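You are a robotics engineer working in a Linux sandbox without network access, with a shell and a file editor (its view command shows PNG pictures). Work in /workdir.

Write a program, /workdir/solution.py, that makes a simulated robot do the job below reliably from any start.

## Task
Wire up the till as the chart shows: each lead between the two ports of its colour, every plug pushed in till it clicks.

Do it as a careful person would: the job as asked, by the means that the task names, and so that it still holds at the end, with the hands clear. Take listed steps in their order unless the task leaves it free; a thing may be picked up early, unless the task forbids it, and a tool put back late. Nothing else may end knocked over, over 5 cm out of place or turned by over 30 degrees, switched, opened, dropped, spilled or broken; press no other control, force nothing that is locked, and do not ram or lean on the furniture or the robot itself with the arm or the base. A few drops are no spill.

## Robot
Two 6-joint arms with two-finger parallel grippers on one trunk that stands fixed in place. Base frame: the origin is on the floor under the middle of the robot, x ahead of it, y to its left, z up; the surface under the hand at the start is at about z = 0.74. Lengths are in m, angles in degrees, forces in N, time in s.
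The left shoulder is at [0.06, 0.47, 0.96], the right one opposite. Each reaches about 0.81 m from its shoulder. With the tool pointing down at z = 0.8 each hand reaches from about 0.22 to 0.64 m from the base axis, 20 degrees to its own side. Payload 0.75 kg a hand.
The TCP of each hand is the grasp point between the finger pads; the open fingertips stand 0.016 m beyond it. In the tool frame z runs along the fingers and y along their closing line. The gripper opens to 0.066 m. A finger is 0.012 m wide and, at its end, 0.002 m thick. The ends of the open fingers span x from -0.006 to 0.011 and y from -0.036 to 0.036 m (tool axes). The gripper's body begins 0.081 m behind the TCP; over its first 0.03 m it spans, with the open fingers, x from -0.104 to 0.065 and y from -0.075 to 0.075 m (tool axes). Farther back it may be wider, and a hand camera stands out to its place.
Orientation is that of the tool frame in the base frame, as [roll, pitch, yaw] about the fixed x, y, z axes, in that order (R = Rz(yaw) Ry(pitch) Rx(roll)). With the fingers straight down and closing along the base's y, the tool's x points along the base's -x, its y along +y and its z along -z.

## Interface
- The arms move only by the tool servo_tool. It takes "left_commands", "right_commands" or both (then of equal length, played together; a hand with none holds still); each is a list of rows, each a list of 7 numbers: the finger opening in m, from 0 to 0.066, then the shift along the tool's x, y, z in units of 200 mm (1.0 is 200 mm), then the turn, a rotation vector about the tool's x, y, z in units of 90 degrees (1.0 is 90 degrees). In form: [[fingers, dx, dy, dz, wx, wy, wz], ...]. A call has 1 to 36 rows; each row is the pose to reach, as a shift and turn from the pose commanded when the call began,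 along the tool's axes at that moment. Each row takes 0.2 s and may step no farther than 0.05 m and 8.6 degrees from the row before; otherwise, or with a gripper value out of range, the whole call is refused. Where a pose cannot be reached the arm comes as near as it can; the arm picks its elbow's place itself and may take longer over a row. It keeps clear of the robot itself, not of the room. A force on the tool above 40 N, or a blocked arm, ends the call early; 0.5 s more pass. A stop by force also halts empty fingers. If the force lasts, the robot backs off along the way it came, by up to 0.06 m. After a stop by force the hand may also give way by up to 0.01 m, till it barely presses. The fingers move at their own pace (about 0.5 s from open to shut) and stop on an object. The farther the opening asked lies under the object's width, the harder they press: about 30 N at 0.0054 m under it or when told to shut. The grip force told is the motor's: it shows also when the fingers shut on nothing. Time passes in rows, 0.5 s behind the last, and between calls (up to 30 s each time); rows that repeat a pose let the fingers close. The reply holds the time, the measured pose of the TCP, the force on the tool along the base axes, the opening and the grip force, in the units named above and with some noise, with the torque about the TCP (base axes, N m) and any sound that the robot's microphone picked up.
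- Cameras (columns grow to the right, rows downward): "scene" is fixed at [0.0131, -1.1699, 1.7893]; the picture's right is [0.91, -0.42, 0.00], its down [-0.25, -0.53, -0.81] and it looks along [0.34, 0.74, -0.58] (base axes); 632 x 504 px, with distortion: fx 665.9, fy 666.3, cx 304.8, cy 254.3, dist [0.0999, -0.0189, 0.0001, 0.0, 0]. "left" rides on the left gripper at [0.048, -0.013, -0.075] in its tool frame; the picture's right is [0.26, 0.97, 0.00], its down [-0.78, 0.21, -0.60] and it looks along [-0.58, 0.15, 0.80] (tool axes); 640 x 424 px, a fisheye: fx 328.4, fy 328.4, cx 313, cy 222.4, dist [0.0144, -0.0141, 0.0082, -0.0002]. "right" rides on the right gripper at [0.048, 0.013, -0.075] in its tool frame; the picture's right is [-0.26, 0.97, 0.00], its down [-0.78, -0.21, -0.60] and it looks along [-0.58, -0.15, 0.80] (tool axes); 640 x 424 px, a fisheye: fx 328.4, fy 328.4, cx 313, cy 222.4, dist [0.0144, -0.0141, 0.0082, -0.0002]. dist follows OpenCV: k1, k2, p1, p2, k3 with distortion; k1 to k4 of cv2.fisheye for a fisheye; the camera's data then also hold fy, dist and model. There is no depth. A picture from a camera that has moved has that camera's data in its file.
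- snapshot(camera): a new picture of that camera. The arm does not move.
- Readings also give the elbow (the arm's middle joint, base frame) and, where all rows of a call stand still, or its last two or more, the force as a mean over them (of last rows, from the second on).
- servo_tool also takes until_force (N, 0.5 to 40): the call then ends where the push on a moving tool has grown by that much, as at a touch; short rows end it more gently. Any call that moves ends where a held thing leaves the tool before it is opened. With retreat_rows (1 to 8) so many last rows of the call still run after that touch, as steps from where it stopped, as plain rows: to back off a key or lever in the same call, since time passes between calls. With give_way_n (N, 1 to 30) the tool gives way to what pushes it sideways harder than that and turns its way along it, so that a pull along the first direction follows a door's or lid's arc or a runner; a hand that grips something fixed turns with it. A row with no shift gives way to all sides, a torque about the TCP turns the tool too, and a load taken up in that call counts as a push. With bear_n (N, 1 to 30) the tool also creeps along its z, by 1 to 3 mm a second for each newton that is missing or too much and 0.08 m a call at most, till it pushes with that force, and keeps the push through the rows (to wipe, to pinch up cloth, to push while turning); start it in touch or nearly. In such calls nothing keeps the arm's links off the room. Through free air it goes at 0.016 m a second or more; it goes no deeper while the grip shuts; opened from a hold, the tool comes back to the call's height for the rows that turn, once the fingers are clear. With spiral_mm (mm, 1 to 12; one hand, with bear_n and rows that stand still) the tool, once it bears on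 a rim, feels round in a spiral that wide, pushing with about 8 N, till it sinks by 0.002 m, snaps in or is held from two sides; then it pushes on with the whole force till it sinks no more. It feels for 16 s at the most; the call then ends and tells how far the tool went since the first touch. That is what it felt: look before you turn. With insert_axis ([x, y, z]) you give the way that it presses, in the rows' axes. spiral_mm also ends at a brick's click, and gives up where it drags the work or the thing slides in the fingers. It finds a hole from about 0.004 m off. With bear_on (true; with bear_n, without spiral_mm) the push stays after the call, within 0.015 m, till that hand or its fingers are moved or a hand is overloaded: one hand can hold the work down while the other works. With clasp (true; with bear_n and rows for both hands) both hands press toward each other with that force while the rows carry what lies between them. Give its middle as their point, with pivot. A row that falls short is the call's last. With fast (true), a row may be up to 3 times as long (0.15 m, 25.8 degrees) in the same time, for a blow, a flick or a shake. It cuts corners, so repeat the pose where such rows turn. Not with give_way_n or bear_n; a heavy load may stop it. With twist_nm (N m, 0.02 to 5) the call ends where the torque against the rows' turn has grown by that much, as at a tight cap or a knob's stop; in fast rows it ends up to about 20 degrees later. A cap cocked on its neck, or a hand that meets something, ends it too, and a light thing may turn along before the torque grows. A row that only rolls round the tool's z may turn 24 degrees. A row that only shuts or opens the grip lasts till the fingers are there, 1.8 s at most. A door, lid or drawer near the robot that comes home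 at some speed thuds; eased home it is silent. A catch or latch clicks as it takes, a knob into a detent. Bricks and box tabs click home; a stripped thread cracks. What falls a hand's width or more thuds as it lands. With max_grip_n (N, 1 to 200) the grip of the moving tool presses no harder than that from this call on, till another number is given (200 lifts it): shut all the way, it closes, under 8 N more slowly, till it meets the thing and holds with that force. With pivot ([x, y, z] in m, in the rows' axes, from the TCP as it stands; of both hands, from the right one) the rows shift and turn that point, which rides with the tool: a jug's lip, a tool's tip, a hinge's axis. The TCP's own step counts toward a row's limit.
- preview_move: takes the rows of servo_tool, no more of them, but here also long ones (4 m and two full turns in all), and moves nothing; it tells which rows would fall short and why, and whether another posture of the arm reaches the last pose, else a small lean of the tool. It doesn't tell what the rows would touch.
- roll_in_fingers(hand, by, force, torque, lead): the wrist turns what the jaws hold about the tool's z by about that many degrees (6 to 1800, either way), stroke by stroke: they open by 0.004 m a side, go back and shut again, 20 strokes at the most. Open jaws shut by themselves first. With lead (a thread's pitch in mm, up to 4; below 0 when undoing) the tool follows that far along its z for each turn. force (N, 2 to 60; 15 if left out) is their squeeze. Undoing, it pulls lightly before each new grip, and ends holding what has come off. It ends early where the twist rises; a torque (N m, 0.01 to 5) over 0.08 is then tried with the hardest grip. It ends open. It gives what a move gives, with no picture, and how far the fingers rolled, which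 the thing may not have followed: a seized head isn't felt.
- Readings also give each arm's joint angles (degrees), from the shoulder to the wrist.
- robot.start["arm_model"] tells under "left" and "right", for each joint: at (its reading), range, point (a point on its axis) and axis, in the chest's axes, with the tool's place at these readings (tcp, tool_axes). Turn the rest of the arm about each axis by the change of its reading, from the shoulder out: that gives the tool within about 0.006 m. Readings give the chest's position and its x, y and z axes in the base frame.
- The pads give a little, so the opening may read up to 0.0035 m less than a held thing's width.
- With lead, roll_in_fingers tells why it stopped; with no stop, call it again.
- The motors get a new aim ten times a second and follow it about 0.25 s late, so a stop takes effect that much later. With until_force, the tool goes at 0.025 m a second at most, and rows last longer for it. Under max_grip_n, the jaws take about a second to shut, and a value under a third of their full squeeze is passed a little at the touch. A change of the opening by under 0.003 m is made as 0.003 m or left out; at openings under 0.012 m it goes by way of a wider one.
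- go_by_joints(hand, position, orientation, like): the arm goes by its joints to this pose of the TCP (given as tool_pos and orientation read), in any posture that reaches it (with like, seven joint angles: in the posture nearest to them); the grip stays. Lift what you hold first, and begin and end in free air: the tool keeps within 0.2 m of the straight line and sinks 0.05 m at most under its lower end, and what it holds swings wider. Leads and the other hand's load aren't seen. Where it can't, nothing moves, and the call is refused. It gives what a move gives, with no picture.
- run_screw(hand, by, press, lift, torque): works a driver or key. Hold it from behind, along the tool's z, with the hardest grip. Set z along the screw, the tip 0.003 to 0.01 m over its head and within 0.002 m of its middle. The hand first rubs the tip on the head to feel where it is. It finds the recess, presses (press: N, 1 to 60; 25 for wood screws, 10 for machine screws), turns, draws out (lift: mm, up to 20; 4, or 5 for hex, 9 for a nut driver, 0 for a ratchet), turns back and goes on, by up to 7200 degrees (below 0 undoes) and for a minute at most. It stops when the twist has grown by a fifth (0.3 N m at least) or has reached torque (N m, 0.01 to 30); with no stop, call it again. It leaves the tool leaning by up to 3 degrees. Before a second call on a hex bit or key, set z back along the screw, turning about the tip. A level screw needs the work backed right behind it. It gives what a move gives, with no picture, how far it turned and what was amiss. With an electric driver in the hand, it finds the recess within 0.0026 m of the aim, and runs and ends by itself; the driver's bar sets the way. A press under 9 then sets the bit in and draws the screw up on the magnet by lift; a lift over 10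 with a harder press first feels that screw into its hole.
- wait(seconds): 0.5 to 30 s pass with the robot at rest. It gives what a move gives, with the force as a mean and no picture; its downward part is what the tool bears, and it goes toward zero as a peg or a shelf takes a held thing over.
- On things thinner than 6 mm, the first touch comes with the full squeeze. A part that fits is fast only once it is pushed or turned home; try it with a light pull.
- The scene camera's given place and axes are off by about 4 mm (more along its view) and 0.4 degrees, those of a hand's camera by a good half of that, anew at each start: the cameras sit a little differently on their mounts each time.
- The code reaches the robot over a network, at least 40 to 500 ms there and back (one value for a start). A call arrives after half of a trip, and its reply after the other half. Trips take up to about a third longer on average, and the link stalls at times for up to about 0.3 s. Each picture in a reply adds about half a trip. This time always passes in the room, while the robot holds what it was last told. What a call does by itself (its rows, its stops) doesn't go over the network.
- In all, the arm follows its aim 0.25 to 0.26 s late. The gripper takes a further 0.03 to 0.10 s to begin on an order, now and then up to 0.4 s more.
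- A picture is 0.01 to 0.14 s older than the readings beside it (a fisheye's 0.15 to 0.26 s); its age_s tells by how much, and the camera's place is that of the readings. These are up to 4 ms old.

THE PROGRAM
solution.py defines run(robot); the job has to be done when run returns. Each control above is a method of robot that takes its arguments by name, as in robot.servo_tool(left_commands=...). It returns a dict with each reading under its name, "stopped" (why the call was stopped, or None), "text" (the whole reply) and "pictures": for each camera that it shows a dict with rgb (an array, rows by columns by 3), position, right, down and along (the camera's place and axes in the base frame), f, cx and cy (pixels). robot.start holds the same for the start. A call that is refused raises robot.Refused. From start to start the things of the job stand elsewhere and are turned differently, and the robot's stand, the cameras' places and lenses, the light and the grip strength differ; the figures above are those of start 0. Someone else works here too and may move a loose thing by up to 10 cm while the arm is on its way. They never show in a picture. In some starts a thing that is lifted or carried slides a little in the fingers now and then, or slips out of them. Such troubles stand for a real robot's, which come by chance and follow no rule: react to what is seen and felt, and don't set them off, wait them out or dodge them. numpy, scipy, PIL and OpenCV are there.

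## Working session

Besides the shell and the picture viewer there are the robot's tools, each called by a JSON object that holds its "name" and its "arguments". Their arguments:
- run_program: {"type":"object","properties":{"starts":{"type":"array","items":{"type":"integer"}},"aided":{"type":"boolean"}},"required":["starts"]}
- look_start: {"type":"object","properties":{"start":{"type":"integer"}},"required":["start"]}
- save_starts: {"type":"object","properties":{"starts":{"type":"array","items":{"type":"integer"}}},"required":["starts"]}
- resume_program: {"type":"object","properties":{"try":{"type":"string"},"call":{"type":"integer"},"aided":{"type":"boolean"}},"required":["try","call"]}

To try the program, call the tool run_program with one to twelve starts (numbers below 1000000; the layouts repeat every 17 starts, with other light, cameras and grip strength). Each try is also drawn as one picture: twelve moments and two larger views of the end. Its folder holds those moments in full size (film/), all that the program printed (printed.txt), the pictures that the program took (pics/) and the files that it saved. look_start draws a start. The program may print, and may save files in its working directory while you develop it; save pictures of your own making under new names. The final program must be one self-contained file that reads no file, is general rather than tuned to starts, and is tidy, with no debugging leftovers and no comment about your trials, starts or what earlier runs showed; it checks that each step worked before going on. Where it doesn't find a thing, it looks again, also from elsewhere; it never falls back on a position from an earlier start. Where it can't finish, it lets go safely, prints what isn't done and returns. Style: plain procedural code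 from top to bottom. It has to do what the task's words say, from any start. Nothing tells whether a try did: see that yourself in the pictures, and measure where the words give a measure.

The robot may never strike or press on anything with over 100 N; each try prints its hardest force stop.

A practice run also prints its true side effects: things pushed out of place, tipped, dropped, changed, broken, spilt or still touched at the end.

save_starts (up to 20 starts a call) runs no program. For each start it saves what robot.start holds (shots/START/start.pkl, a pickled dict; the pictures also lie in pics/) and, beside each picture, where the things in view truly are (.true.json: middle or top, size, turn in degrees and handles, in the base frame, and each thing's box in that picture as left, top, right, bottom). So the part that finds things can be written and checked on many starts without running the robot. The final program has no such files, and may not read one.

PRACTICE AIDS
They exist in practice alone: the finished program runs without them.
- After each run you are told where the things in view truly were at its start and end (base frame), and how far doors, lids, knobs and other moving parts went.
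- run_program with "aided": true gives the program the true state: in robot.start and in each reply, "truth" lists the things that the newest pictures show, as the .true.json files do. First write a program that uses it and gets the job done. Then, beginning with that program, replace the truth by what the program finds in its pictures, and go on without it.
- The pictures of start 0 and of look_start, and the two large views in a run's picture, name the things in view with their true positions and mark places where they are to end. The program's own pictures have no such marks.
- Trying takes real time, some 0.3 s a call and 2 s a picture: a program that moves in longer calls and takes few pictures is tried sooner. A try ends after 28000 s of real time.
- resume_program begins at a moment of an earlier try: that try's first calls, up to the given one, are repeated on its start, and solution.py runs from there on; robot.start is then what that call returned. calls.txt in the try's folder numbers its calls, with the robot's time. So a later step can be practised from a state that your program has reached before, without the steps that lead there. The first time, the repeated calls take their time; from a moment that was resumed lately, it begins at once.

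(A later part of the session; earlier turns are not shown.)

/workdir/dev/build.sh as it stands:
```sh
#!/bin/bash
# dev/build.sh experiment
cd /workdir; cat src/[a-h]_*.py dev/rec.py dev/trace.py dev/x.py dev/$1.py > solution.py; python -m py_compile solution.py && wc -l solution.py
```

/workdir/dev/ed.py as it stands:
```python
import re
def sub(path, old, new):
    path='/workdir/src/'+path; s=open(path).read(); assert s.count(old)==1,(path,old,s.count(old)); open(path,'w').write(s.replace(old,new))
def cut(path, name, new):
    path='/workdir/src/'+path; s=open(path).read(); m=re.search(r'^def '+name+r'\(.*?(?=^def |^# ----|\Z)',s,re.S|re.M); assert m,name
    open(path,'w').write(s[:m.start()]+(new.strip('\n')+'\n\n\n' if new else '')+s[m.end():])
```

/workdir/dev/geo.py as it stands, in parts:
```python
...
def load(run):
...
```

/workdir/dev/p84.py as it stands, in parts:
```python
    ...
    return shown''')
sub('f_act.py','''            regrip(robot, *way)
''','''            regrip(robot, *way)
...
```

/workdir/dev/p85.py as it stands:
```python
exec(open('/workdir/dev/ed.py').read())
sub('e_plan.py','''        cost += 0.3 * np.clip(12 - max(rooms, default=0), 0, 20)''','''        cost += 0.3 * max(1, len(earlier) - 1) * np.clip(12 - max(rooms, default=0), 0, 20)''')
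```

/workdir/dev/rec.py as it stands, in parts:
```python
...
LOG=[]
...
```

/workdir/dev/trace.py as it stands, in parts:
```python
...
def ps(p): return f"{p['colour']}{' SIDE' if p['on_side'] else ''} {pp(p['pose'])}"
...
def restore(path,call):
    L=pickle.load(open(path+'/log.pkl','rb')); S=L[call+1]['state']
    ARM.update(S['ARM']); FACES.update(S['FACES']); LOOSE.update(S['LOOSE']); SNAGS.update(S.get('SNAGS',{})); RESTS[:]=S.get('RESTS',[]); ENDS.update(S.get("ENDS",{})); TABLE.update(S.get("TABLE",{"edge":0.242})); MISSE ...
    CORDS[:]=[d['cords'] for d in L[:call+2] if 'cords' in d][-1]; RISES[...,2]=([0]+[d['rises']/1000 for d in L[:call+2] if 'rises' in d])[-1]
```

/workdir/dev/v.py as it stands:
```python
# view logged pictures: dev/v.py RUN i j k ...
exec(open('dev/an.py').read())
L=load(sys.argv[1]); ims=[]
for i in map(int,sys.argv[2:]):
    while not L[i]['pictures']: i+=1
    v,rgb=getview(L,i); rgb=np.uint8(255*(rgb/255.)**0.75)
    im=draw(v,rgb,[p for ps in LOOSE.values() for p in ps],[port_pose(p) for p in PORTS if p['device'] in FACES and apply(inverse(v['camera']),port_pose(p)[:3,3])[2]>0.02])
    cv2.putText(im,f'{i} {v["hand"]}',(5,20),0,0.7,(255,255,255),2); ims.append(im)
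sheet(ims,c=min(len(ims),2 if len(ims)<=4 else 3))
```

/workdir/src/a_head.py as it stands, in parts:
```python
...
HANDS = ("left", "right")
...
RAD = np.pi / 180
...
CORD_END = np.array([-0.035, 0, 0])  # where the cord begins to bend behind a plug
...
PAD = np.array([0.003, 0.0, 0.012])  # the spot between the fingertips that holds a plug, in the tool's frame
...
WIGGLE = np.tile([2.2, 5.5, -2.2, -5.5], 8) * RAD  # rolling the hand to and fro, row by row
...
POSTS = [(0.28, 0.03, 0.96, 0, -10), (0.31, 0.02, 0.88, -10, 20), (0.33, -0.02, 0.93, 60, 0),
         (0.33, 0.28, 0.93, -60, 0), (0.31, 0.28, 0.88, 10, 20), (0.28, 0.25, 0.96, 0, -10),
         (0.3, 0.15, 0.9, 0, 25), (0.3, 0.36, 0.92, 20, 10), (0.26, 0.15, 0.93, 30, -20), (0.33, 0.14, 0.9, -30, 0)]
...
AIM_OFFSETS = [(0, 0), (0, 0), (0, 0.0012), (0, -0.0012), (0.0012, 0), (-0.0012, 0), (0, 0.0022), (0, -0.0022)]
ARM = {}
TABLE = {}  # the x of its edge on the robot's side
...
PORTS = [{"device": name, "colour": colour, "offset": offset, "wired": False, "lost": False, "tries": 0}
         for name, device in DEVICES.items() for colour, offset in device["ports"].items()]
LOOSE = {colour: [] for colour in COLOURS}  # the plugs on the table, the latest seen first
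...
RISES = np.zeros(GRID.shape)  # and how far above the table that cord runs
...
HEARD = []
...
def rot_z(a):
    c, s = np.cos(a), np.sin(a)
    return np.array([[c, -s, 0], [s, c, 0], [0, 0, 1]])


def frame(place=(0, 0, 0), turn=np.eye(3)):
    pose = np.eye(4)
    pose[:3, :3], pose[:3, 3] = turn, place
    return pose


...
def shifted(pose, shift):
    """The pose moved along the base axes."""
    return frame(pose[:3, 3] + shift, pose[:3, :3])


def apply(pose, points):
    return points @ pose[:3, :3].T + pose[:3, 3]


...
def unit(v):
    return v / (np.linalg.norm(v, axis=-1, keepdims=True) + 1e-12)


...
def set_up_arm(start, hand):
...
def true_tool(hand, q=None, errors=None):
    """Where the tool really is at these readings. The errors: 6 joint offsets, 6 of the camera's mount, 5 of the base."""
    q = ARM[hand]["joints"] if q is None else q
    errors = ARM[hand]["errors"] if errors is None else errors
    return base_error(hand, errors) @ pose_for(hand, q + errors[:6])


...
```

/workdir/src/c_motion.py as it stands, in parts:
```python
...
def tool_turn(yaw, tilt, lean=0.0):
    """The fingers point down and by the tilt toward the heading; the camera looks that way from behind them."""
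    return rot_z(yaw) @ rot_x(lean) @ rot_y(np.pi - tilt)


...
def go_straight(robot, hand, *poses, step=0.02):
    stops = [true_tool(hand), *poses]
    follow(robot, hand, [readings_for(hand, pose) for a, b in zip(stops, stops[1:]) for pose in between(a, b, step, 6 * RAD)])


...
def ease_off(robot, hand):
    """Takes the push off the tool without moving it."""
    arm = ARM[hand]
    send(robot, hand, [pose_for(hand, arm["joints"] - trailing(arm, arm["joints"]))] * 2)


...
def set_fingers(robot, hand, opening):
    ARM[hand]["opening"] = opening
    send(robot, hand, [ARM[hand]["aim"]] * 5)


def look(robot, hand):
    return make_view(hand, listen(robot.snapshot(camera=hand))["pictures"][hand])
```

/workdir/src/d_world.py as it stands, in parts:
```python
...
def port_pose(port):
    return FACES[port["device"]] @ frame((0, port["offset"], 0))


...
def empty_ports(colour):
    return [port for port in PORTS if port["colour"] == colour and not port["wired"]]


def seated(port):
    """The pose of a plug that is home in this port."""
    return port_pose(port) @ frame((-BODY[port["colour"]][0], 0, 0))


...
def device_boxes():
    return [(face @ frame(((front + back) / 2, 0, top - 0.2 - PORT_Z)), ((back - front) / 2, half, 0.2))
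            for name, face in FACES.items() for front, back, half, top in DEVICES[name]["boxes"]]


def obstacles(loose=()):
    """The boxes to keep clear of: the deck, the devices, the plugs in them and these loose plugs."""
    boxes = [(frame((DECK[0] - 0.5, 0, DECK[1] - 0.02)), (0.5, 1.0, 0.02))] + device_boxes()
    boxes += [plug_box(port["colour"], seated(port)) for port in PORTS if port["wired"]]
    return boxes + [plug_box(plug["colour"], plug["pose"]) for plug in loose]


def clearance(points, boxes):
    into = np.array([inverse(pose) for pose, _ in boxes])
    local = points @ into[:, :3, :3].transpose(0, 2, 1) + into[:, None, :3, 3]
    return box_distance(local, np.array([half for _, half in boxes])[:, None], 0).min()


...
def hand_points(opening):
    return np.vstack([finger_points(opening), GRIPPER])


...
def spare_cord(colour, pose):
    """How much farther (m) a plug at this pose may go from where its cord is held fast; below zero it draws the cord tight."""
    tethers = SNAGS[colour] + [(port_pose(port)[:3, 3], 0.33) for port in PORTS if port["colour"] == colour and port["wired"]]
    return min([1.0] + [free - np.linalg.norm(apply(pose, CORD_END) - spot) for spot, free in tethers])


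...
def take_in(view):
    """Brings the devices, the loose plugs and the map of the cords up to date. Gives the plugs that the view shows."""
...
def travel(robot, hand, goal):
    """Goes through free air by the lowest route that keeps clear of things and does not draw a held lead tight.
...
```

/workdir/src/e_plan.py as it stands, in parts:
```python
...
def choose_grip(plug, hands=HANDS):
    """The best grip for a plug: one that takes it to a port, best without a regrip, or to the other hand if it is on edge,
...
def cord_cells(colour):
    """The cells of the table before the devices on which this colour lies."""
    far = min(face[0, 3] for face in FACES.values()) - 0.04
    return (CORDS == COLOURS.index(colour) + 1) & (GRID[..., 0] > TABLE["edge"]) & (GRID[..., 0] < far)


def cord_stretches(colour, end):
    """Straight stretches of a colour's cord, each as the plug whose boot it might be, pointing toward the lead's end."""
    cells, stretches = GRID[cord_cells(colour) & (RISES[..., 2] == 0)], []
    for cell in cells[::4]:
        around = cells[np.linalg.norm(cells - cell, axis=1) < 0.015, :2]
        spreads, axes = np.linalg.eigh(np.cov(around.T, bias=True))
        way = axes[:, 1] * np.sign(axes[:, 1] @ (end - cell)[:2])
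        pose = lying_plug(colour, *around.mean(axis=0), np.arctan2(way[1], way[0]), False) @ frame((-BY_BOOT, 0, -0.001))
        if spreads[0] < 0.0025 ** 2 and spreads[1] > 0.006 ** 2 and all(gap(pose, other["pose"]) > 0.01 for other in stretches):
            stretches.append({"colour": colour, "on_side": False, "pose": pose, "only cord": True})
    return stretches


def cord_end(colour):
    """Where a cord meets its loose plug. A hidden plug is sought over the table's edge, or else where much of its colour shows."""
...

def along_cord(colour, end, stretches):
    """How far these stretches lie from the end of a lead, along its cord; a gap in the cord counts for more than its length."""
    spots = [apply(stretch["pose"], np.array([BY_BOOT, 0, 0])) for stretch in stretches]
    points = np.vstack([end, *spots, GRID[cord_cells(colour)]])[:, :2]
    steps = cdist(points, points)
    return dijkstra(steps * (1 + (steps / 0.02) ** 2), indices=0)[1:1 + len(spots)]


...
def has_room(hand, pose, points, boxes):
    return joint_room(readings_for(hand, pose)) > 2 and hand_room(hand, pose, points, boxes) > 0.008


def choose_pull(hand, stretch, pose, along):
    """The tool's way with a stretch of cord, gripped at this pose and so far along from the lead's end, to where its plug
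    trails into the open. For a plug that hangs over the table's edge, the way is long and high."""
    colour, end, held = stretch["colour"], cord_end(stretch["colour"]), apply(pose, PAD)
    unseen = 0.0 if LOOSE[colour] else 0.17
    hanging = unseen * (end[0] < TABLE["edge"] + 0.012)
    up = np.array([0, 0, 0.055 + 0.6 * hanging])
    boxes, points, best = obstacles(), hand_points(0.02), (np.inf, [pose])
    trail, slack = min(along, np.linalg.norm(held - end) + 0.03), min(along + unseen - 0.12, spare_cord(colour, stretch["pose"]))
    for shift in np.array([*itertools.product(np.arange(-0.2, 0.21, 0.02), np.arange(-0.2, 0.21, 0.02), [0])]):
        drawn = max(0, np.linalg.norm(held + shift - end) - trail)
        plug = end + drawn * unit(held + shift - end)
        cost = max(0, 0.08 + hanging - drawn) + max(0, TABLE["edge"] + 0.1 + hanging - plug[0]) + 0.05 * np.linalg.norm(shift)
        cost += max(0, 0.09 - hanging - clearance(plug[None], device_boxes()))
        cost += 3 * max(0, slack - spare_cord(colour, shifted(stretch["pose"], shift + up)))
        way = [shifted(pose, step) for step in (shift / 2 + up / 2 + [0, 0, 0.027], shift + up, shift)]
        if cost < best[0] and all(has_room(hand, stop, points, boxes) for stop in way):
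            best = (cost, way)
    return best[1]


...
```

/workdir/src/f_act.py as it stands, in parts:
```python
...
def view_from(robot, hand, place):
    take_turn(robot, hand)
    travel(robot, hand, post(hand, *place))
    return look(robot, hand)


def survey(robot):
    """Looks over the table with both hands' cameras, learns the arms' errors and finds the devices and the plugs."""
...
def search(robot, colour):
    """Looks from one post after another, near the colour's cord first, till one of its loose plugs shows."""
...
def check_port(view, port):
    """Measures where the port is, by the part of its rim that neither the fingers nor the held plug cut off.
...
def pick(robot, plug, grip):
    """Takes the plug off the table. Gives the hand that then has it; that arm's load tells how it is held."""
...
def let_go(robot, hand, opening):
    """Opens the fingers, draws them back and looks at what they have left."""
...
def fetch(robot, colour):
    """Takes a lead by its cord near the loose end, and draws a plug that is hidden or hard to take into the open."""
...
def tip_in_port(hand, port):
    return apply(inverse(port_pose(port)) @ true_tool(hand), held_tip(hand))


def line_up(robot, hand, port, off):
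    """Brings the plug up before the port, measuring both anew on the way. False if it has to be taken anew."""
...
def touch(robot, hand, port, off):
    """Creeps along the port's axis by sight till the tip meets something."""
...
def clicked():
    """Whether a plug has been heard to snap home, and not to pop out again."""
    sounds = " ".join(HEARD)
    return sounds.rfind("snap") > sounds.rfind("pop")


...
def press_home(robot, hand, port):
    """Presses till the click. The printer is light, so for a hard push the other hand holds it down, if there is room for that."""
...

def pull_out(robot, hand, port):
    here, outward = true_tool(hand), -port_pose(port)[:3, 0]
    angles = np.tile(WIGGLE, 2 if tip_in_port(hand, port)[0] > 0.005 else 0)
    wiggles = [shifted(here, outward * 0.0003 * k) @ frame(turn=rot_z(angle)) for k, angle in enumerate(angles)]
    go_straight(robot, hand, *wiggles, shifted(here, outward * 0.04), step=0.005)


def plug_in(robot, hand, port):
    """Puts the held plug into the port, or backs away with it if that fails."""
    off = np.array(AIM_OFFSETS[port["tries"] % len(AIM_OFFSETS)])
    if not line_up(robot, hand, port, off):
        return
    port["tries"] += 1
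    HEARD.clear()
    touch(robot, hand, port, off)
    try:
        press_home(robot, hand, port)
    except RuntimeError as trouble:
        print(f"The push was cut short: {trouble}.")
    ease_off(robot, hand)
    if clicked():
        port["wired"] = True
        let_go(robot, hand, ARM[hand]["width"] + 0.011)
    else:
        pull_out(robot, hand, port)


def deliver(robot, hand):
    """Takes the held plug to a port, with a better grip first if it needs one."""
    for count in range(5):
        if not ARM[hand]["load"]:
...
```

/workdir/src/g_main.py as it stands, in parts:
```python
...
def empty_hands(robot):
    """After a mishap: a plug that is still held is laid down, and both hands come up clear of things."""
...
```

```bash
cd /workdir && cat > dev/p86.py <<'X'
exec(open('/workdir/dev/ed.py').read())
cut('e_plan.py','choose_pull','''
def choose_haul(hand, port, pose):
    """The tool's way with a cord, gripped at this pose, whose plug hangs over the table's edge:
    in an arc over the port that holds its other end, which draws the plug up, and then down to one side."""
    anchor, held = apply(seated(port), CORD_END), apply(pose, PAD)
    radius, boxes, points = np.linalg.norm(held - anchor) - 0.025, obstacles(), hand_points(0.02)
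    away = np.copysign(1, anchor[1] - held[1])
    for ahead, side, back in itertools.product((0.5, 0.25, 0), (away, -away), (0.35, 0.6)):
        rays = (unit(held - anchor) + [0, 0, 1], (ahead, 0, 1), (-back / 2, side, 1), (-back, side, 0))
        way = [shifted(pose, anchor - held + radius * unit(np.array(ray))) for ray in rays]
        way.append(shifted(way[-1], (0, 0, held[2] - anchor[2])))
        if all(has_room(hand, stop, points, boxes) for stop in way):
            return way
    return None


def choose_pull(hand, stretch, pose, along):
    """The tool's way with a stretch of cord, gripped at this pose and so far along from the lead's end,
    to where its plug trails into the open."""
    colour, end, held = stretch["colour"], cord_end(stretch["colour"]), apply(pose, PAD)
    unseen = 0.0 if LOOSE[colour] else 0.17
    for port in PORTS:
        if port["colour"] == colour and port["wired"] and hangs(colour) and (way := choose_haul(hand, port, pose)):
            return way
    up, boxes, points, best = np.array([0, 0, 0.055]), obstacles(), hand_points(0.02), (np.inf, [pose])
    trail, slack = min(along, np.linalg.norm(held - end) + 0.03), min(along + unseen - 0.12, spare_cord(colour, stretch["pose"]))
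    for shift in np.array([*itertools.product(np.arange(-0.2, 0.21, 0.02), np.arange(-0.2, 0.21, 0.02), [0])]):
        drawn = max(0, np.linalg.norm(held + shift - end) - trail)
        plug = end + drawn * unit(held + shift - end)
        cost = max(0, 0.08 - drawn) + max(0, TABLE["edge"] + 0.1 - plug[0]) + 0.05 * np.linalg.norm(shift)
        cost += max(0, 0.09 - clearance(plug[None], device_boxes()))
        cost += 3 * max(0, slack - spare_cord(colour, shifted(stretch["pose"], shift + up)))
        way = [shifted(pose, step) for step in (shift / 2 + up, shift + up, shift)]
        if cost < best[0] and all(has_room(hand, stop, points, boxes) for stop in way):
            best = (cost, way)
    return best[1]
''')
sub('e_plan.py','''def along_cord(''','''def hangs(colour):
    """Whether a lead whose plug does not show runs out over the table's edge."""
    return not LOOSE[colour] and cord_end(colour)[0] < TABLE["edge"] + 0.012


def along_cord(''')
X
python dev/p86.py; cat dev/q.py > dev/e34.py; cat >> dev/e34.py <<'X'
CAP=190
def job(robot):
    for hand in HANDS: set_up_arm(robot.start, hand)
    survey(robot)
    for k in range(6):
        try:
            empty_hands(robot)
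            if not LOOSE['green']: search(robot,'green')
            if len(empty_ports('green'))==2:
                plug=max(LOOSE['green'],key=lambda p:p['pose'][0,3]); deliver(robot,pick(robot,plug,choose_grip(plug)))
            else:
                plug=LOOSE['green'][0]; h=pick(robot,plug,choose_grip(plug))
                travel(robot,h,frame((0.3,-0.27,0.83),tool_turn(2.9,30*RAD)))
                go_straight(robot,h,frame((0.222,-0.25,0.765),tool_turn(2.9,30*RAD)))
                let_go(robot,h,0.04); LOOSE['green'].clear(); print('DROPPED',len(LOG)-1); break
        except RuntimeError as e: print('Trying again:',e)
    recover(robot)
def recover(robot):
    POSTS[:]=POSTS[3:6]
    for k in range(4):
        try:
            empty_hands(robot)
            for place in POSTS: take_in(view_from(robot,'right',place))
            print('LOOSE',[ps(p) for p in LOOSE['green']],'hangs',hangs('green'),cord_end('green'))
            if LOOSE['green']: return
            fetch(robot,'green')
        except RuntimeError as e: print('Trying again:',e)
X
dev/build.sh e34
```

```text
2129 solution.py
```

{"name": "run_program", "arguments": {"starts": [5], "aided": true}}

```text
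start 5: the program ran to its end; ended at 287 s after 93 calls; force stops 0; side effects: none; picture: runs/084_start5/film.png
truly, at the start (base frame, m): yellow lead middle [0.535, 0.137, 0.743]; yellow plug middle [0.457, 0.013, 0.746], turned 157.0 degrees; yellow plug middle [0.501, -0.006, 0.746], turned 157.0 degrees; red lead middle [0.39, 0.244, 0.743]; red plug middle [0.307, 0.126, 0.746], turned 154.0 degrees; red plug middle [0.35, 0.105, 0.746], turned 154.0 degrees; blue lead middle [0.299, -0.19, 0.743]; blue plug middle [0.271, -0.048, 0.746], turned 1.0 degrees; blue plug middle [0.319, -0.047, 0.746], turned 1.0 degrees; green lead middle [0.456, -0.304, 0.743]; green plug middle [0.403, -0.169, 0.746], turned 12.0 degrees; green plug middle [0.45, -0.159, 0.746], turned 12.0 degrees; receipt printer middle [0.63, 0.04, 0.808], turned -90.0 degrees; till computer middle [0.618, -0.191, 0.868], turned -94.0 degrees
truly, at the end (base frame, m): yellow lead middle [0.535, 0.137, 0.743]; yellow plug middle [0.457, 0.013, 0.746], turned 157.0 degrees; yellow plug middle [0.501, -0.006, 0.746], turned 157.0 degrees; red lead middle [0.39, 0.244, 0.743]; red plug middle [0.307, 0.126, 0.746], turned 154.0 degrees; red plug middle [0.35, 0.105, 0.746], turned 154.0 degrees; blue lead middle [0.324, -0.187, 0.743]; blue plug middle [0.272, -0.049, 0.746], turned 9.0 degrees; blue plug middle [0.319, -0.047, 0.746], turned 1.0 degrees; green lead middle [0.316, -0.259, 0.759]; green plug middle [0.232, -0.254, 0.741], turned 81.0 degrees; green plug middle [0.496, -0.253, 0.785], turned -94.0 degrees; till computer middle [0.618, -0.191, 0.868], turned -94.0 degrees; counter scale middle [0.612, -0.446, 0.788], turned -89.0 degrees
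[0, 0, 0, 0, 0, 0, 1, 0] retries 0 presses 1 False
```

```bash
cd /workdir && sed -n '/PRESS/,$p' runs/084*/trace.txt | cut -c1-260
```

```text
[64]    PRESS till green right 4.8(-1) 6.5(-1) 7.0(-2) 7.4(-2) 8.2(-2) 9.2(-2) 10.2(-2) [10.2 -0.3 -2.1] [-5. -7. -1.] 6 => True
          TRUE depth 7.1 y 0.6 z 0.786 plug yaw -5.0 tilt 88 dev [0.618, -0.191] -4.0
[70]    plug_in -> True
[70] t=228.5 pick green [ 453.6 -328.2  745.9] [ 0.7 -0.9 -5.5] right t15 l0 a-4 s14 -> scale 0.2
[72]    sight -> green [ 453.6 -327.9  745.7] [-0.  -1.3 -5.8] rim 0.094 [([0.452, -0.326, 0.746], -96.0, 90), ([0.496, -0.252, 0.786], -95.0, 88)]
[74]    sight -> green [ 453.6 -327.8  745.7] [-0.1 -1.3 -5.7] rim 0.091 [([0.452, -0.326, 0.746], -96.0, 90), ([0.496, -0.252, 0.786], -95.0, 88)]
[80]    check_load -> True [ 0.1 -0.8 12.4] tilt 13.7 side False firm False w 0.0199
[80]    pick -> right [ 0.1 -0.8 12.4] tilt 13.7 side False firm True w 0.0199
DROPPED 87
LOOSE ['green [ 233.7 -254.9  745.1] [  1.4   0.5 161.4]'] hangs False [ 0.2574 -0.2628  0.7453]
```

```bash
cd /workdir; cat dev/e34.py > dev/e35.py; cat >> dev/e35.py <<'X'
CAP=110
def job(robot):
    restore('/workdir/runs/084_start5',80); h='right'
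    travel(robot,h,frame((0.3,-0.29,0.83),tool_turn(2.9,40*RAD)))
    go_straight(robot,h,frame((0.24,-0.29,0.775),tool_turn(2.9,45*RAD)),frame((0.2,-0.29,0.765),tool_turn(2.9,45*RAD)))
    ARM[h]['load']=None; set_fingers(robot,h,0.04); LOOSE['green'].clear()
    go_straight(robot,h,frame((0.3,-0.29,0.83),tool_turn(2.9,40*RAD)))
    print('DROPPED',len(LOG)-1)
    recover(robot)
X
dev/build.sh e35
```

```text
2138 solution.py
```

{"name": "resume_program", "arguments": {"try": "084_start5", "call": 80, "aided": true}}

```text
start 5: the program ran to its end; ended at 350 s after 33 calls; force stops 0; side effects: none; picture: runs/085_start5/film.png
truly, at the start (base frame, m): yellow lead middle [0.535, 0.137, 0.743]; yellow plug middle [0.457, 0.013, 0.746], turned 157.0 degrees; yellow plug middle [0.501, -0.006, 0.746], turned 157.0 degrees; red lead middle [0.39, 0.244, 0.743]; red plug middle [0.307, 0.126, 0.746], turned 154.0 degrees; red plug middle [0.35, 0.105, 0.746], turned 154.0 degrees; blue lead middle [0.299, -0.19, 0.743]; blue plug middle [0.271, -0.048, 0.746], turned 1.0 degrees; blue plug middle [0.319, -0.047, 0.746], turned 1.0 degrees; green lead middle [0.456, -0.304, 0.743]; green plug middle [0.403, -0.169, 0.746], turned 12.0 degrees; green plug middle [0.45, -0.159, 0.746], turned 12.0 degrees; receipt printer middle [0.63, 0.04, 0.808], turned -90.0 degrees; till computer middle [0.618, -0.191, 0.868], turned -94.0 degrees
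truly, at the end (base frame, m): yellow lead middle [0.535, 0.137, 0.743]; yellow plug middle [0.457, 0.013, 0.746], turned 157.0 degrees; yellow plug middle [0.501, -0.006, 0.746], turned 157.0 degrees; red lead middle [0.39, 0.244, 0.743]; red plug middle [0.307, 0.126, 0.746], turned 154.0 degrees; red plug middle [0.35, 0.105, 0.746], turned 154.0 degrees; blue lead middle [0.324, -0.187, 0.743]; blue plug middle [0.272, -0.049, 0.746], turned 9.0 degrees; blue plug middle [0.319, -0.047, 0.746], turned 2.0 degrees; green lead middle [0.395, -0.343, 0.762]; green plug middle [0.392, -0.392, 0.751], turned -72.0 degrees; green plug middle [0.496, -0.254, 0.785], turned -91.0 degrees; till computer middle [0.618, -0.191, 0.868], turned -94.0 degrees; counter scale middle [0.612, -0.446, 0.788], turned -89.0 degrees
[0, 0, 0, 0, 0, 0, 1, 0] retries 0 presses 0 False
```

```bash
cd /workdir; cat runs/085*/trace.txt | cut -c1-260
```

```text
DROPPED 5
LOOSE [] hangs True [ 0.25  -0.28   0.742]
[11] t=284.6 fetch green
[11]    choose_stretch -> green [ 280.4 -257.9  745.5] [   0.    0. -101.] right t15 l0 a-22 s8 -> None 5.8 along 0.058
[13]    choose_stretch -> green [ 282.4 -257.3  745.5] [  0.   0. -95.] right t15 l0 a-22 s8 -> None 5.8 along 0.061
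[15]    choose_pull -> [array([ 339., -239.,  897.]), array([ 534., -252.,  940.]), array([ 443., -363.,  910.]), array([ 410., -402.,  798.]), array([ 410., -402.,  757.])] from [ 284.4 -233.5  756.5] [180.   15.   91.4]
[27]    fetch -> ['green [ 434.8 -390.1  745.7] [ -2.4   3.9 165.9]']
LOOSE ['green [ 398.6 -400.2  745.2] [-0.5  5.1 12.8]'] hangs False [ 0.3743 -0.4057  0.7474]
```

```bash
cd /workdir && python dev/v.py 085_start5 7 13 15 21 27 31; python - <<'X'
import pickle,glob
L=pickle.load(open(glob.glob('/workdir/runs/085*/log.pkl')[0],'rb'))
for i,d in enumerate(L):
    if d['pictures']: print(i,[(t['name'],t['centre']) for t in d.get('truth',[]) if 'green' in t['name']])
X
```

```text
0 [('green lead', [0.347, -0.254, 0.765]), ('green plug', [0.453, -0.326, 0.798]), ('green plug', [0.496, -0.252, 0.786])]
7 [('green lead', [0.297, -0.268, 0.754]), ('green plug', [0.22, -0.278, 0.696]), ('green plug', [0.496, -0.253, 0.785])]
9 [('green lead', [0.297, -0.268, 0.754]), ('green plug', [0.22, -0.278, 0.696]), ('green plug', [0.496, -0.253, 0.785])]
11 [('green lead', [0.297, -0.268, 0.754]), ('green plug', [0.22, -0.278, 0.696]), ('green plug', [0.496, -0.253, 0.785])]
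13 [('green lead', [0.297, -0.268, 0.754]), ('green plug', [0.22, -0.278, 0.696]), ('green plug', [0.496, -0.253, 0.785])]
15 [('green lead', [0.297, -0.268, 0.754]), ('green plug', [0.22, -0.278, 0.696]), ('green plug', [0.496, -0.253, 0.785])]
19 [('green lead', [0.297, -0.267, 0.753]), ('green plug', [0.222, -0.28, 0.691]), ('green plug', [0.496, -0.253, 0.785])]
21 [('green lead', [0.304, -0.266, 0.778]), ('green plug', [0.234, -0.272, 0.695]), ('green plug', [0.496, -0.253, 0.785])]
27 [('green lead', [0.446, -0.358, 0.789]), ('green plug', [0.434, -0.388, 0.746]), ('green plug', [0.496, -0.254, 0.785])]
29 [('green lead', [0.395, -0.343, 0.762]), ('green plug', [0.392, -0.392, 0.751]), ('green plug', [0.496, -0.254, 0.785])]
31 [('green lead', [0.395, -0.343, 0.762]), ('green plug', [0.392, -0.392, 0.751]), ('green plug', [0.496, -0.254, 0.785])]
33 [('green lead', [0.395, -0.343, 0.762]), ('green plug', [0.392, -0.392, 0.751]), ('green plug', [0.496, -0.254, 0.785])]
```

View /workdir/out/a.png

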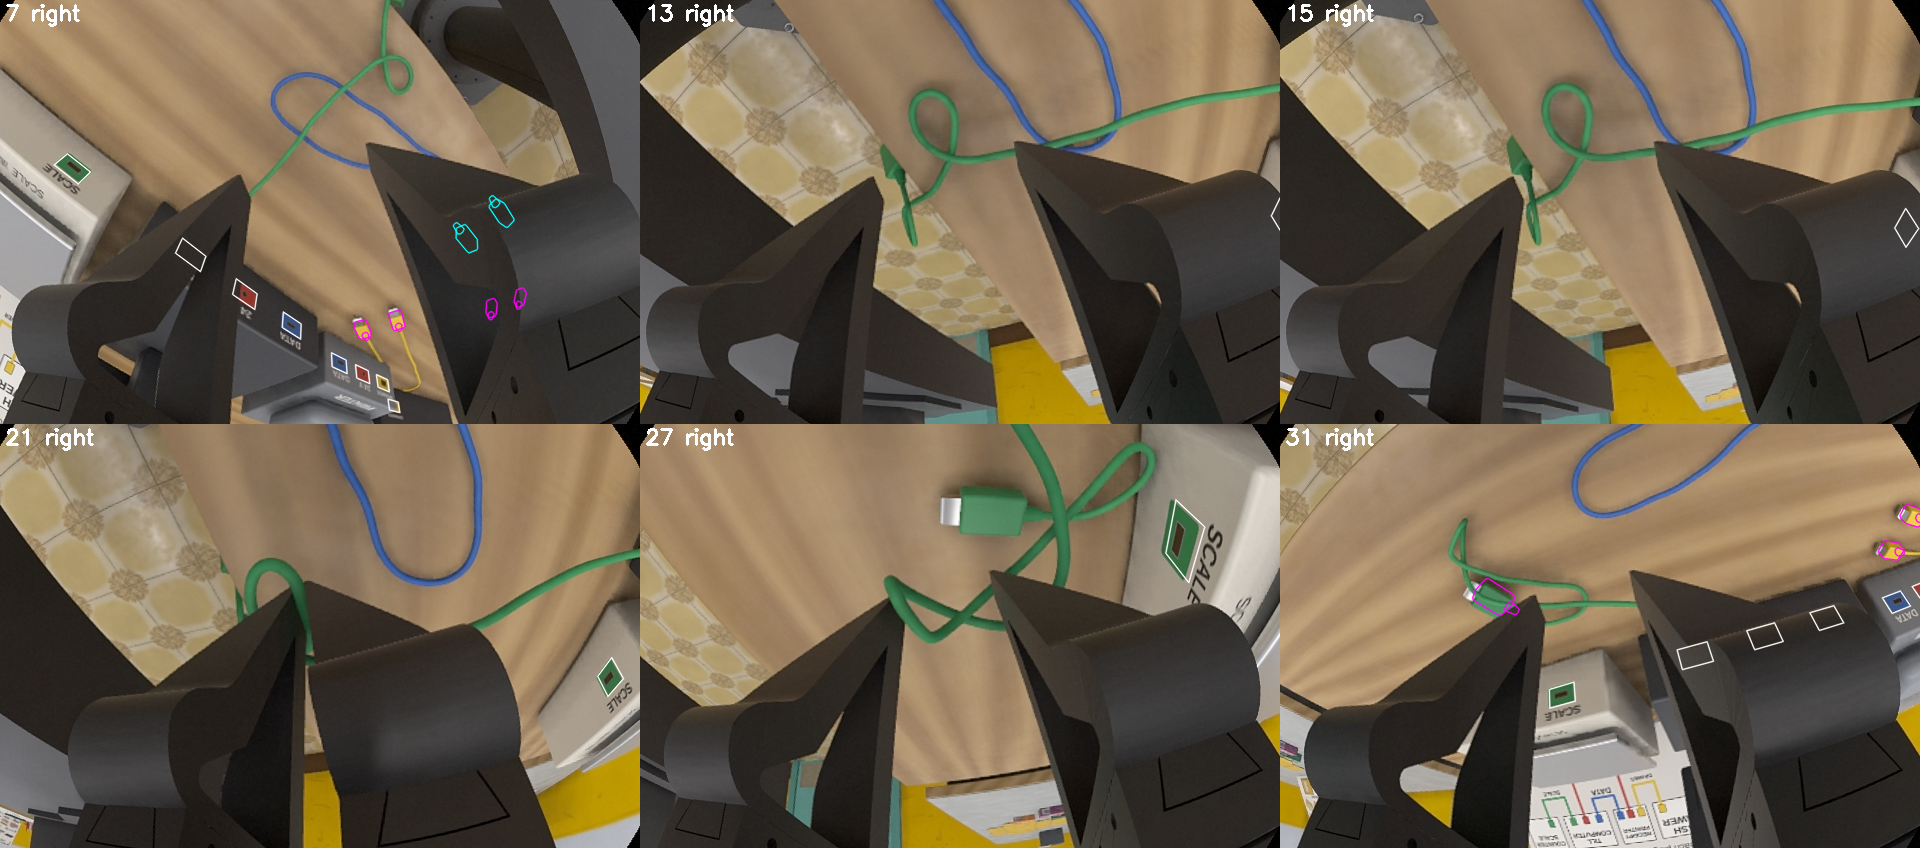

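```bash
cd /workdir && cat > dev/p87.py <<'X'
exec(open('/workdir/dev/ed.py').read())
sub('e_plan.py','cord_cells(colour) & (RISES[..., 2] == 0)]','cord_cells(colour) & (RISES[..., 2] < 0.02)]')
cut('f_act.py','pull_out','''
def pull_out(robot, hand, port):
    """Backs the held plug away from the port. False if it sticks, so that the device has come along."""
    here, outward = true_tool(hand), -port_pose(port)[:3, 0]
    angles = np.tile(WIGGLE, 2 if tip_in_port(hand, port)[0] > 0.005 else 0)
    wiggles = [shifted(here, outward * 0.0003 * k) @ frame(turn=rot_z(angle)) for k, angle in enumerate(angles)]
    go_straight(robot, hand, *wiggles, shifted(here, outward * 0.04), step=0.005)
    return not wiggles or check_port(look(robot, hand), port) and tip_in_port(hand, port)[0] < -0.008
''')
cut('f_act.py','plug_in','''
def plug_in(robot, hand, port):
    """Puts the held plug into the port, or backs away with it if that fails. One that sticks half way is pushed on."""
    off = np.array(AIM_OFFSETS[port["tries"] % len(AIM_OFFSETS)])
    if not line_up(robot, hand, port, off):
        return
    port["tries"] += 1
    HEARD.clear()
    for _ in range(3):
        try:
            touch(robot, hand, port, off)
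            if not clicked():
                press_home(robot, hand, port)
        except RuntimeError as trouble:
            print(f"The push was cut short: {trouble}.")
        ease_off(robot, hand)
        if clicked():
            port["wired"] = True
            let_go(robot, hand, ARM[hand]["width"] + 0.011)
            return
        if pull_out(robot, hand, port):
            return
''')
X
python dev/p87.py; grep -n "PRESS.*False" -A6 runs/07[3-9]*/trace.txt runs/08*/trace.txt | grep -E "PRESS|check_port|Trying|TRUE" | cut -c1-330 | head -70
```

```text
runs/073_start19/trace.txt:26:[60]    PRESS printer blue right -0.6(-0) 0.5(-1) 1.3(-2) 2.0(-2) 2.8(-2) [ 2.8  4.2 -2.5] [ -0. -24.   2.] 9 => False
runs/073_start19/trace.txt-27-          TRUE depth 0.4 y 4.9 z 0.781 plug yaw -4.0 tilt 92 dev [0.513, 0.083] -4.0
runs/073_start19/trace.txt:28:[72]    PRESS printer blue right 3.4(-3) 4.1(-3) 4.6(-3) 6.2(-2) 7.9(-1) 11.3(-1) 13.0(-0) 14.3(-0) [14.3  2.7 -0.3] [ 13. -17.   2.] 19 => False
runs/073_start19/trace.txt-29-          TRUE depth -0.5 y 13.0 z 0.784 plug yaw -3.0 tilt 91 dev [0.52, 0.081] 0.0
runs/073_start19/trace.txt-32-[84]    check_port -> True [423.5  28.2 785. ] [ 0.   0.  -3.1] tip [-56.5   8.5   1.3]
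runs/073_start19/trace.txt-34-[86]    check_port -> True [423.6  28.5 785.5] [ 0.   0.  -1.6] tip [-26.5   0.3   3. ]
runs/073_start19/trace.txt:36:[101]    PRESS printer blue right 5.1(-1) 8.3(-1) 11.8(-1) [11.8 -0.8 -1.3] [ 4. -2.  2.] 18 => False
runs/073_start19/trace.txt-37-          TRUE depth 4.6 y 0.9 z 0.785 plug yaw -2.0 tilt 90 dev [0.525, 0.082] 1.0
runs/073_start19/trace.txt-39-[108]    PRESS printer blue right 12.8(-2) 13.6(-2) 16.2(-2) [16.2 -1.3 -1.8] [  5. -17.   1.] 12 => True
runs/073_start19/trace.txt-40-          TRUE depth 8.6 y 0.8 z 0.785 plug yaw -2.0 tilt 90 dev [0.525, 0.082] 1.0
runs/073_start30/trace.txt:88:[215]    PRESS printer red left 2.0(-1) 2.3(-3) 2.1(-4) 2.1(-4) 2.4(-4) [ 2.4  2.1 -3.7] [7. 2. 3.] 20 => False
runs/073_start30/trace.txt-89-          TRUE depth 0.0 y 3.0 z 0.778 plug yaw 1.0 tilt 88 dev [0.635, 0.04] 1.0
runs/073_start30/trace.txt-91-[221]    check_port -> True [547.4  38.4 785.7] [0.  0.  0.5] tip [-39.2  -1.9   6.2]
runs/073_start30/trace.txt-93-[223]    check_port -> True [546.9  38.7 785.5] [ 0.   0.  -0.1] tip [-26.1  -0.1   1.2]
runs/073_start30/trace.txt:152:[372]    PRESS printer blue right -0.3(-3) -0.2(-4) -0.3(-3) 0.2(-4) 0.3(-2) [ 0.3  0.1 -2.4] [-16. -32.   2.] 14 => False
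runs/073_start30/trace.txt-153-          TRUE depth -1.4 y 2.0 z 0.781 plug yaw 0.0 tilt 89 dev [0.635, 0.04] 1.0
runs/073_start30/trace.txt-155-[378]    check_port -> True [548.9  -9.9 785.6] [0.  0.  1.3] tip [-43.7   0.2   1.1]
runs/073_start30/trace.txt-157-[380]    check_port -> True [549.6  -9.9 785.5] [0.  0.  1.7] tip [-26.   -0.9   4.3]
runs/073_start30/trace.txt:159:[394]    PRESS printer blue right -0.2(-3) 0.0(-4) 0.4(-3) 1.1(-2) 1.1(-3) [ 1.1  1.  -3.1] [ -5. -16.   1.] 9 => False
runs/073_start30/trace.txt-160-          TRUE depth 0.6 y 1.0 z 0.78 plug yaw 2.0 tilt 89 dev [0.635, 0.041] 1.0
runs/073_start30/trace.txt-162-[400]    check_port -> True [551.4 -10.3 785.3] [0. 0. 2.] tip [-44.7  -0.6   5.7]
runs/073_start30/trace.txt-164-[402]    check_port -> True [550.2 -10.2 785.7] [0.  0.  2.2] tip [-24.3   0.4   3.5]
runs/073_start32/trace.txt:143:[338]    PRESS printer blue right 2.6(-1) 4.1(-1) 5.2(-1) 7.6(-1) 9.9(-1) [ 9.9  0.1 -0.7] [ -5. -17.   0.] 6 => False
runs/073_start32/trace.txt-144-          TRUE depth 6.5 y 1.0 z 0.784 plug yaw -1.0 tilt 94 dev [0.63, 0.04] 0.0
runs/073_start32/trace.txt-146-[343]    PRESS printer blue right 11.0(-1) [11.  -0.3 -1.2] [ -1. -15.   1.] 9 => True
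runs/073_start32/trace.txt-147-          TRUE depth 7.5 y 1.0 z 0.784 plug yaw -1.0 tilt 94 dev [0.63, 0.04] 0.0
runs/073_start33/trace.txt:247:[603]    PRESS printer yellow left 3.1(-0) 5.7(0) 6.6(-0) 6.9(-0) 7.6(-0) 8.3(0) 9.0(0) 10.0(0) 10.5(0) 11.7(0) 12.8(1) 13.5(1) 14.3(1) 15.2(1) 16.2(1) 16.6(1) 17.0(1) 17.5(1) 17.7(1) 18.5(1) 19.0(1) 19.5(2) 20.6(2) 21.1(2) [21.1 -2.4  1.6] [ 4.  9. -2.] 17 => False
runs/073_start33/trace.txt-248-          TRUE depth 8.9 y -1.3 z 0.785 plug yaw 3.0 tilt 91 dev [0.636, 0.14] 3.0
runs/074_start37/trace.txt:143:[345]    PRESS printer blue right 1.1(-3) 2.4(-3) 3.6(-2) 4.8(-2) 6.0(-2) [ 6.   1.6 -2.2] [  0. -21.   3.] 10 => False
runs/074_start37/trace.txt-144-          TRUE depth -0.1 y 7.0 z 0.784 plug yaw 1.0 tilt 93 dev [0.565, 0.083] 2.0
runs/074_start37/trace.txt:145:[354]    PRESS printer blue right 6.9(-4) 7.7(-2) 9.1(-1) 13.3(4) 33.5(8) [ 33.5 -11.8   7.7] [  5. -13.   0.] 11 => False
runs/074_start37/trace.txt-146-          TRUE depth 10.6 y -2.6 z 0.791 plug yaw -1.0 tilt 27 dev [0.567, 0.082] 3.0
runs/074_start37/trace.txt-148-[366]    check_port -> False [470.1  33.7 785.2] [ 0.  0. -0.] tip [-50.7  -0.1  19.8]
runs/074_start37/trace.txt-149-Trying again: the blue port of the printer is not where it was.
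runs/074_start37/trace.txt:273:[654]    PRESS cash drawer yellow left 5.2(-1) 5.8(-2) 6.6(-2) 7.1(-2) 8.1(-2) 8.5(-2) 8.8(-2) 9.5(-2) 10.2(-1) 10.7(-1) 11.6(-1) 12.1(-1) 13.4(-1) 14.2(-1) 15.7(0) 17.3(1) 18.8(1) 19.9(2) 20.2(2) 21.0(3) 21.5(3) 21.8(4) 22.5(4) 23.3(4) [23.3 -1.   4.3] [ 6.  7. -8.] 19 => False
runs/074_start37/trace.txt-274-          TRUE depth 7.8 y -0.7 z 0.802 plug yaw 4.0 tilt 47 dev [0.601, 0.324] 3.0
runs/074_start38/trace.txt:131:[319]    PRESS printer blue right 3.4(-2) 5.5(-1) 7.4(-1) 10.5(-0) 13.6(1) [13.6 -1.2  1.4] [-0. -8.  0.] 15 => False
runs/074_start38/trace.txt-132-          TRUE depth 7.4 y -0.9 z 0.784 plug yaw -1.0 tilt 94 dev [0.627, 0.045] -1.0
runs/074_start38/trace.txt-134-[324]    PRESS printer blue right 15.4(1) [15.4 -1.4  1.3] [ -7. -22.  -0.] 8 => True
runs/074_start38/trace.txt-135-          TRUE depth 8.4 y -0.9 z 0.784 plug yaw -1.0 tilt 93 dev [0.627, 0.045] -1.0
runs/074_start39/trace.txt:102:[246]    PRESS printer blue right 1.3(-2) 1.9(-2) 2.2(-4) 2.1(-3) 2.3(-4) [ 2.3 -2.2 -3.7] [ -6. -16.   3.] 5 => False
runs/074_start39/trace.txt-103-          TRUE depth 0.4 y -2.0 z 0.779 plug yaw 0.0 tilt 89 dev [0.63, 0.042] -1.0
runs/074_start39/trace.txt-105-[252]    check_port -> True [541.4  -9.  785.5] [ 0.   0.  -0.3] tip [-45.4   0.2  -0.4]
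runs/074_start39/trace.txt-107-[254]    check_port -> True [541.4  -9.  785.6] [0.  0.  0.1] tip [-26.5  -0.5  -0.8]
runs/074_start39/trace.txt:109:[264]    PRESS printer blue right 0.3(-1) 3.7(-0) 4.9(-1) 5.7(-1) [ 5.7 -0.9 -1.2] [ -3. -13.  -2.] 8 => False
runs/074_start39/trace.txt-110-          TRUE depth 5.4 y 0.1 z 0.785 plug yaw 0.0 tilt 89 dev [0.63, 0.041] -1.0
runs/074_start39/trace.txt-112-[271]    PRESS printer blue right 6.7(-2) 7.8(-2) 11.2(-2) [11.2 -2.2 -1.8] [ -2. -17.   3.] 9 => True
runs/074_start39/trace.txt-113-          TRUE depth 8.5 y 1.0 z 0.785 plug yaw 0.0 tilt 90 dev [0.631, 0.041] 0.0
runs/074_start39/trace.txt:221:[525]    PRESS printer yellow left 4.1(1) 8.1(1) 10.7(1) 13.9(1) [13.9  0.6  1.1] [-0.  3. -2.] 12 => False
runs/074_start39/trace.txt-222-          TRUE depth 9.7 y -0.6 z 0.784 plug yaw -4.0 tilt 92 dev [0.63, 0.047] -7.0
runs/074_start39/trace.txt-224-[532]    PRESS printer yellow left 14.9(1) 15.9(1) 17.8(2) [17.8  0.6  1.6] [4. 8. 1.] 14 => True
runs/074_start39/trace.txt-225-          TRUE depth 12.7 y -0.3 z 0.784 plug yaw -4.0 tilt 92 dev [0.63, 0.047] -7.0
runs/074_start44/trace.txt:221:[528]    PRESS printer blue right 2.7(0) 3.9(-0) 4.4(-0) 5.0(-1) 5.6(-1) [ 5.6  0.  -0.6] [-0. -7. -2.] 12 => False
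runs/074_start44/trace.txt-222-          TRUE depth 7.0 y -0.7 z 0.785 plug yaw -3.0 tilt 90 dev [0.605, -0.07] -3.0
runs/074_start44/trace.txt-224-[534]    PRESS printer blue right 6.7(-1) 8.5(-1) [ 8.5  0.  -1.2] [  3. -12.   0.] 14 => True
runs/074_start44/trace.txt-225-          TRUE depth 8.0 y -0.6 z 0.785 plug yaw -3.0 tilt 90 dev [0.606, -0.07] -3.0
runs/079_start33/trace.txt:29:[70]    PRESS scale green right 3.2(-1) 5.6(-2) 8.2(-2) 10.6(-2) 12.7(-2) 14.7(-2) 17.1(-1) [17.1  0.4 -1.1] [-2. -3.  1.] 6 => False
runs/079_start33/trace.txt-30-          TRUE depth 6.5 y -1.1 z 0.783 plug yaw 1.0 tilt 95 dev [0.623, -0.345] -2.0
runs/079_start33/trace.txt-34-[78]    check_port -> True [ 529.8 -284.3  785.7] [ 0.  0. -0.] tip [-50.5  -0.5   9.5]
runs/079_start33/trace.txt:38:[94]    PRESS scale green right 0.5(-3) 0.5(-3) 0.9(-3) 1.2(-3) 1.7(-2) [ 1.7 -2.7 -2.2] [ 2. -3.  4.] 9 => False
runs/079_start33/trace.txt-39-          TRUE depth -0.4 y -3.3 z 0.782 plug yaw -1.0 tilt 89 dev [0.623, -0.345] -2.0
runs/079_start33/trace.txt-43-[100]    check_port -> True [ 530.5 -284.3  785.9] [ 0.   0.  -0.4] tip [-44.3   0.    5.8]
runs/079_start33/trace.txt:244:[652]    PRESS printer yellow left 3.1(-1) 4.4(-2) 4.8(-2) 5.3(-2) 6.4(-1) 7.1(-2) 8.1(-1) 8.8(-1) 10.5(-1) 11.9(0) 13.2(0) 13.9(1) 14.6(0) 15.2(0) 16.0(0) 16.8(0) 17.6(1) 18.2(1) 18.5(0) 19.3(0) 20.0(0) 20.6(-1) 20.9(-1) 21.4(-1) [21.4 -1.7 -1.3] [-4. 13.  1.] 8 => False
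runs/079_start33/trace.txt-245-          TRUE depth 1.7 y 0.1 z 0.781 plug yaw 183.0 tilt 100 dev [0.639, 0.14] 4.0
runs/079_start33/trace.txt-249-[660]    check_port -> True [546.7 185.8 786. ] [0.  0.  3.9] tip [-57.6  -3.4 -24.5]
runs/079_start33/trace.txt:330:[864]    PRESS printer yellow left 5.8(-0) 10.9(1) 16.4(3) 22.8(3) 28.0(3) [28.  1.  3.] [-2.  6. -3.] 10 => False
runs/079_start33/trace.txt-331-          TRUE depth 11.0 y -0.4 z 0.785 plug yaw 4.0 tilt 91 dev [0.642, 0.138] 3.0
runs/079_start33/trace.txt-335-[872]    check_port -> False [546.8 185.8 786.2] [0.  0.  3.3] tip [-57.3   3.8   0.3]
runs/079_start33/trace.txt-336-Trying again: the yellow port of the printer is not where it was.
runs/079_start37/trace.txt:89:[210]    PRESS printer red left 4.9(-0) 6.4(-0) 7.1(-1) 8.5(-1) 9.5(-2) [ 9.5  0.3 -1.7] [-3.  9. -0.] 8 => False
```

```bash
cd /workdir && dev/build.sh q
```

```text
2107 solution.py
```

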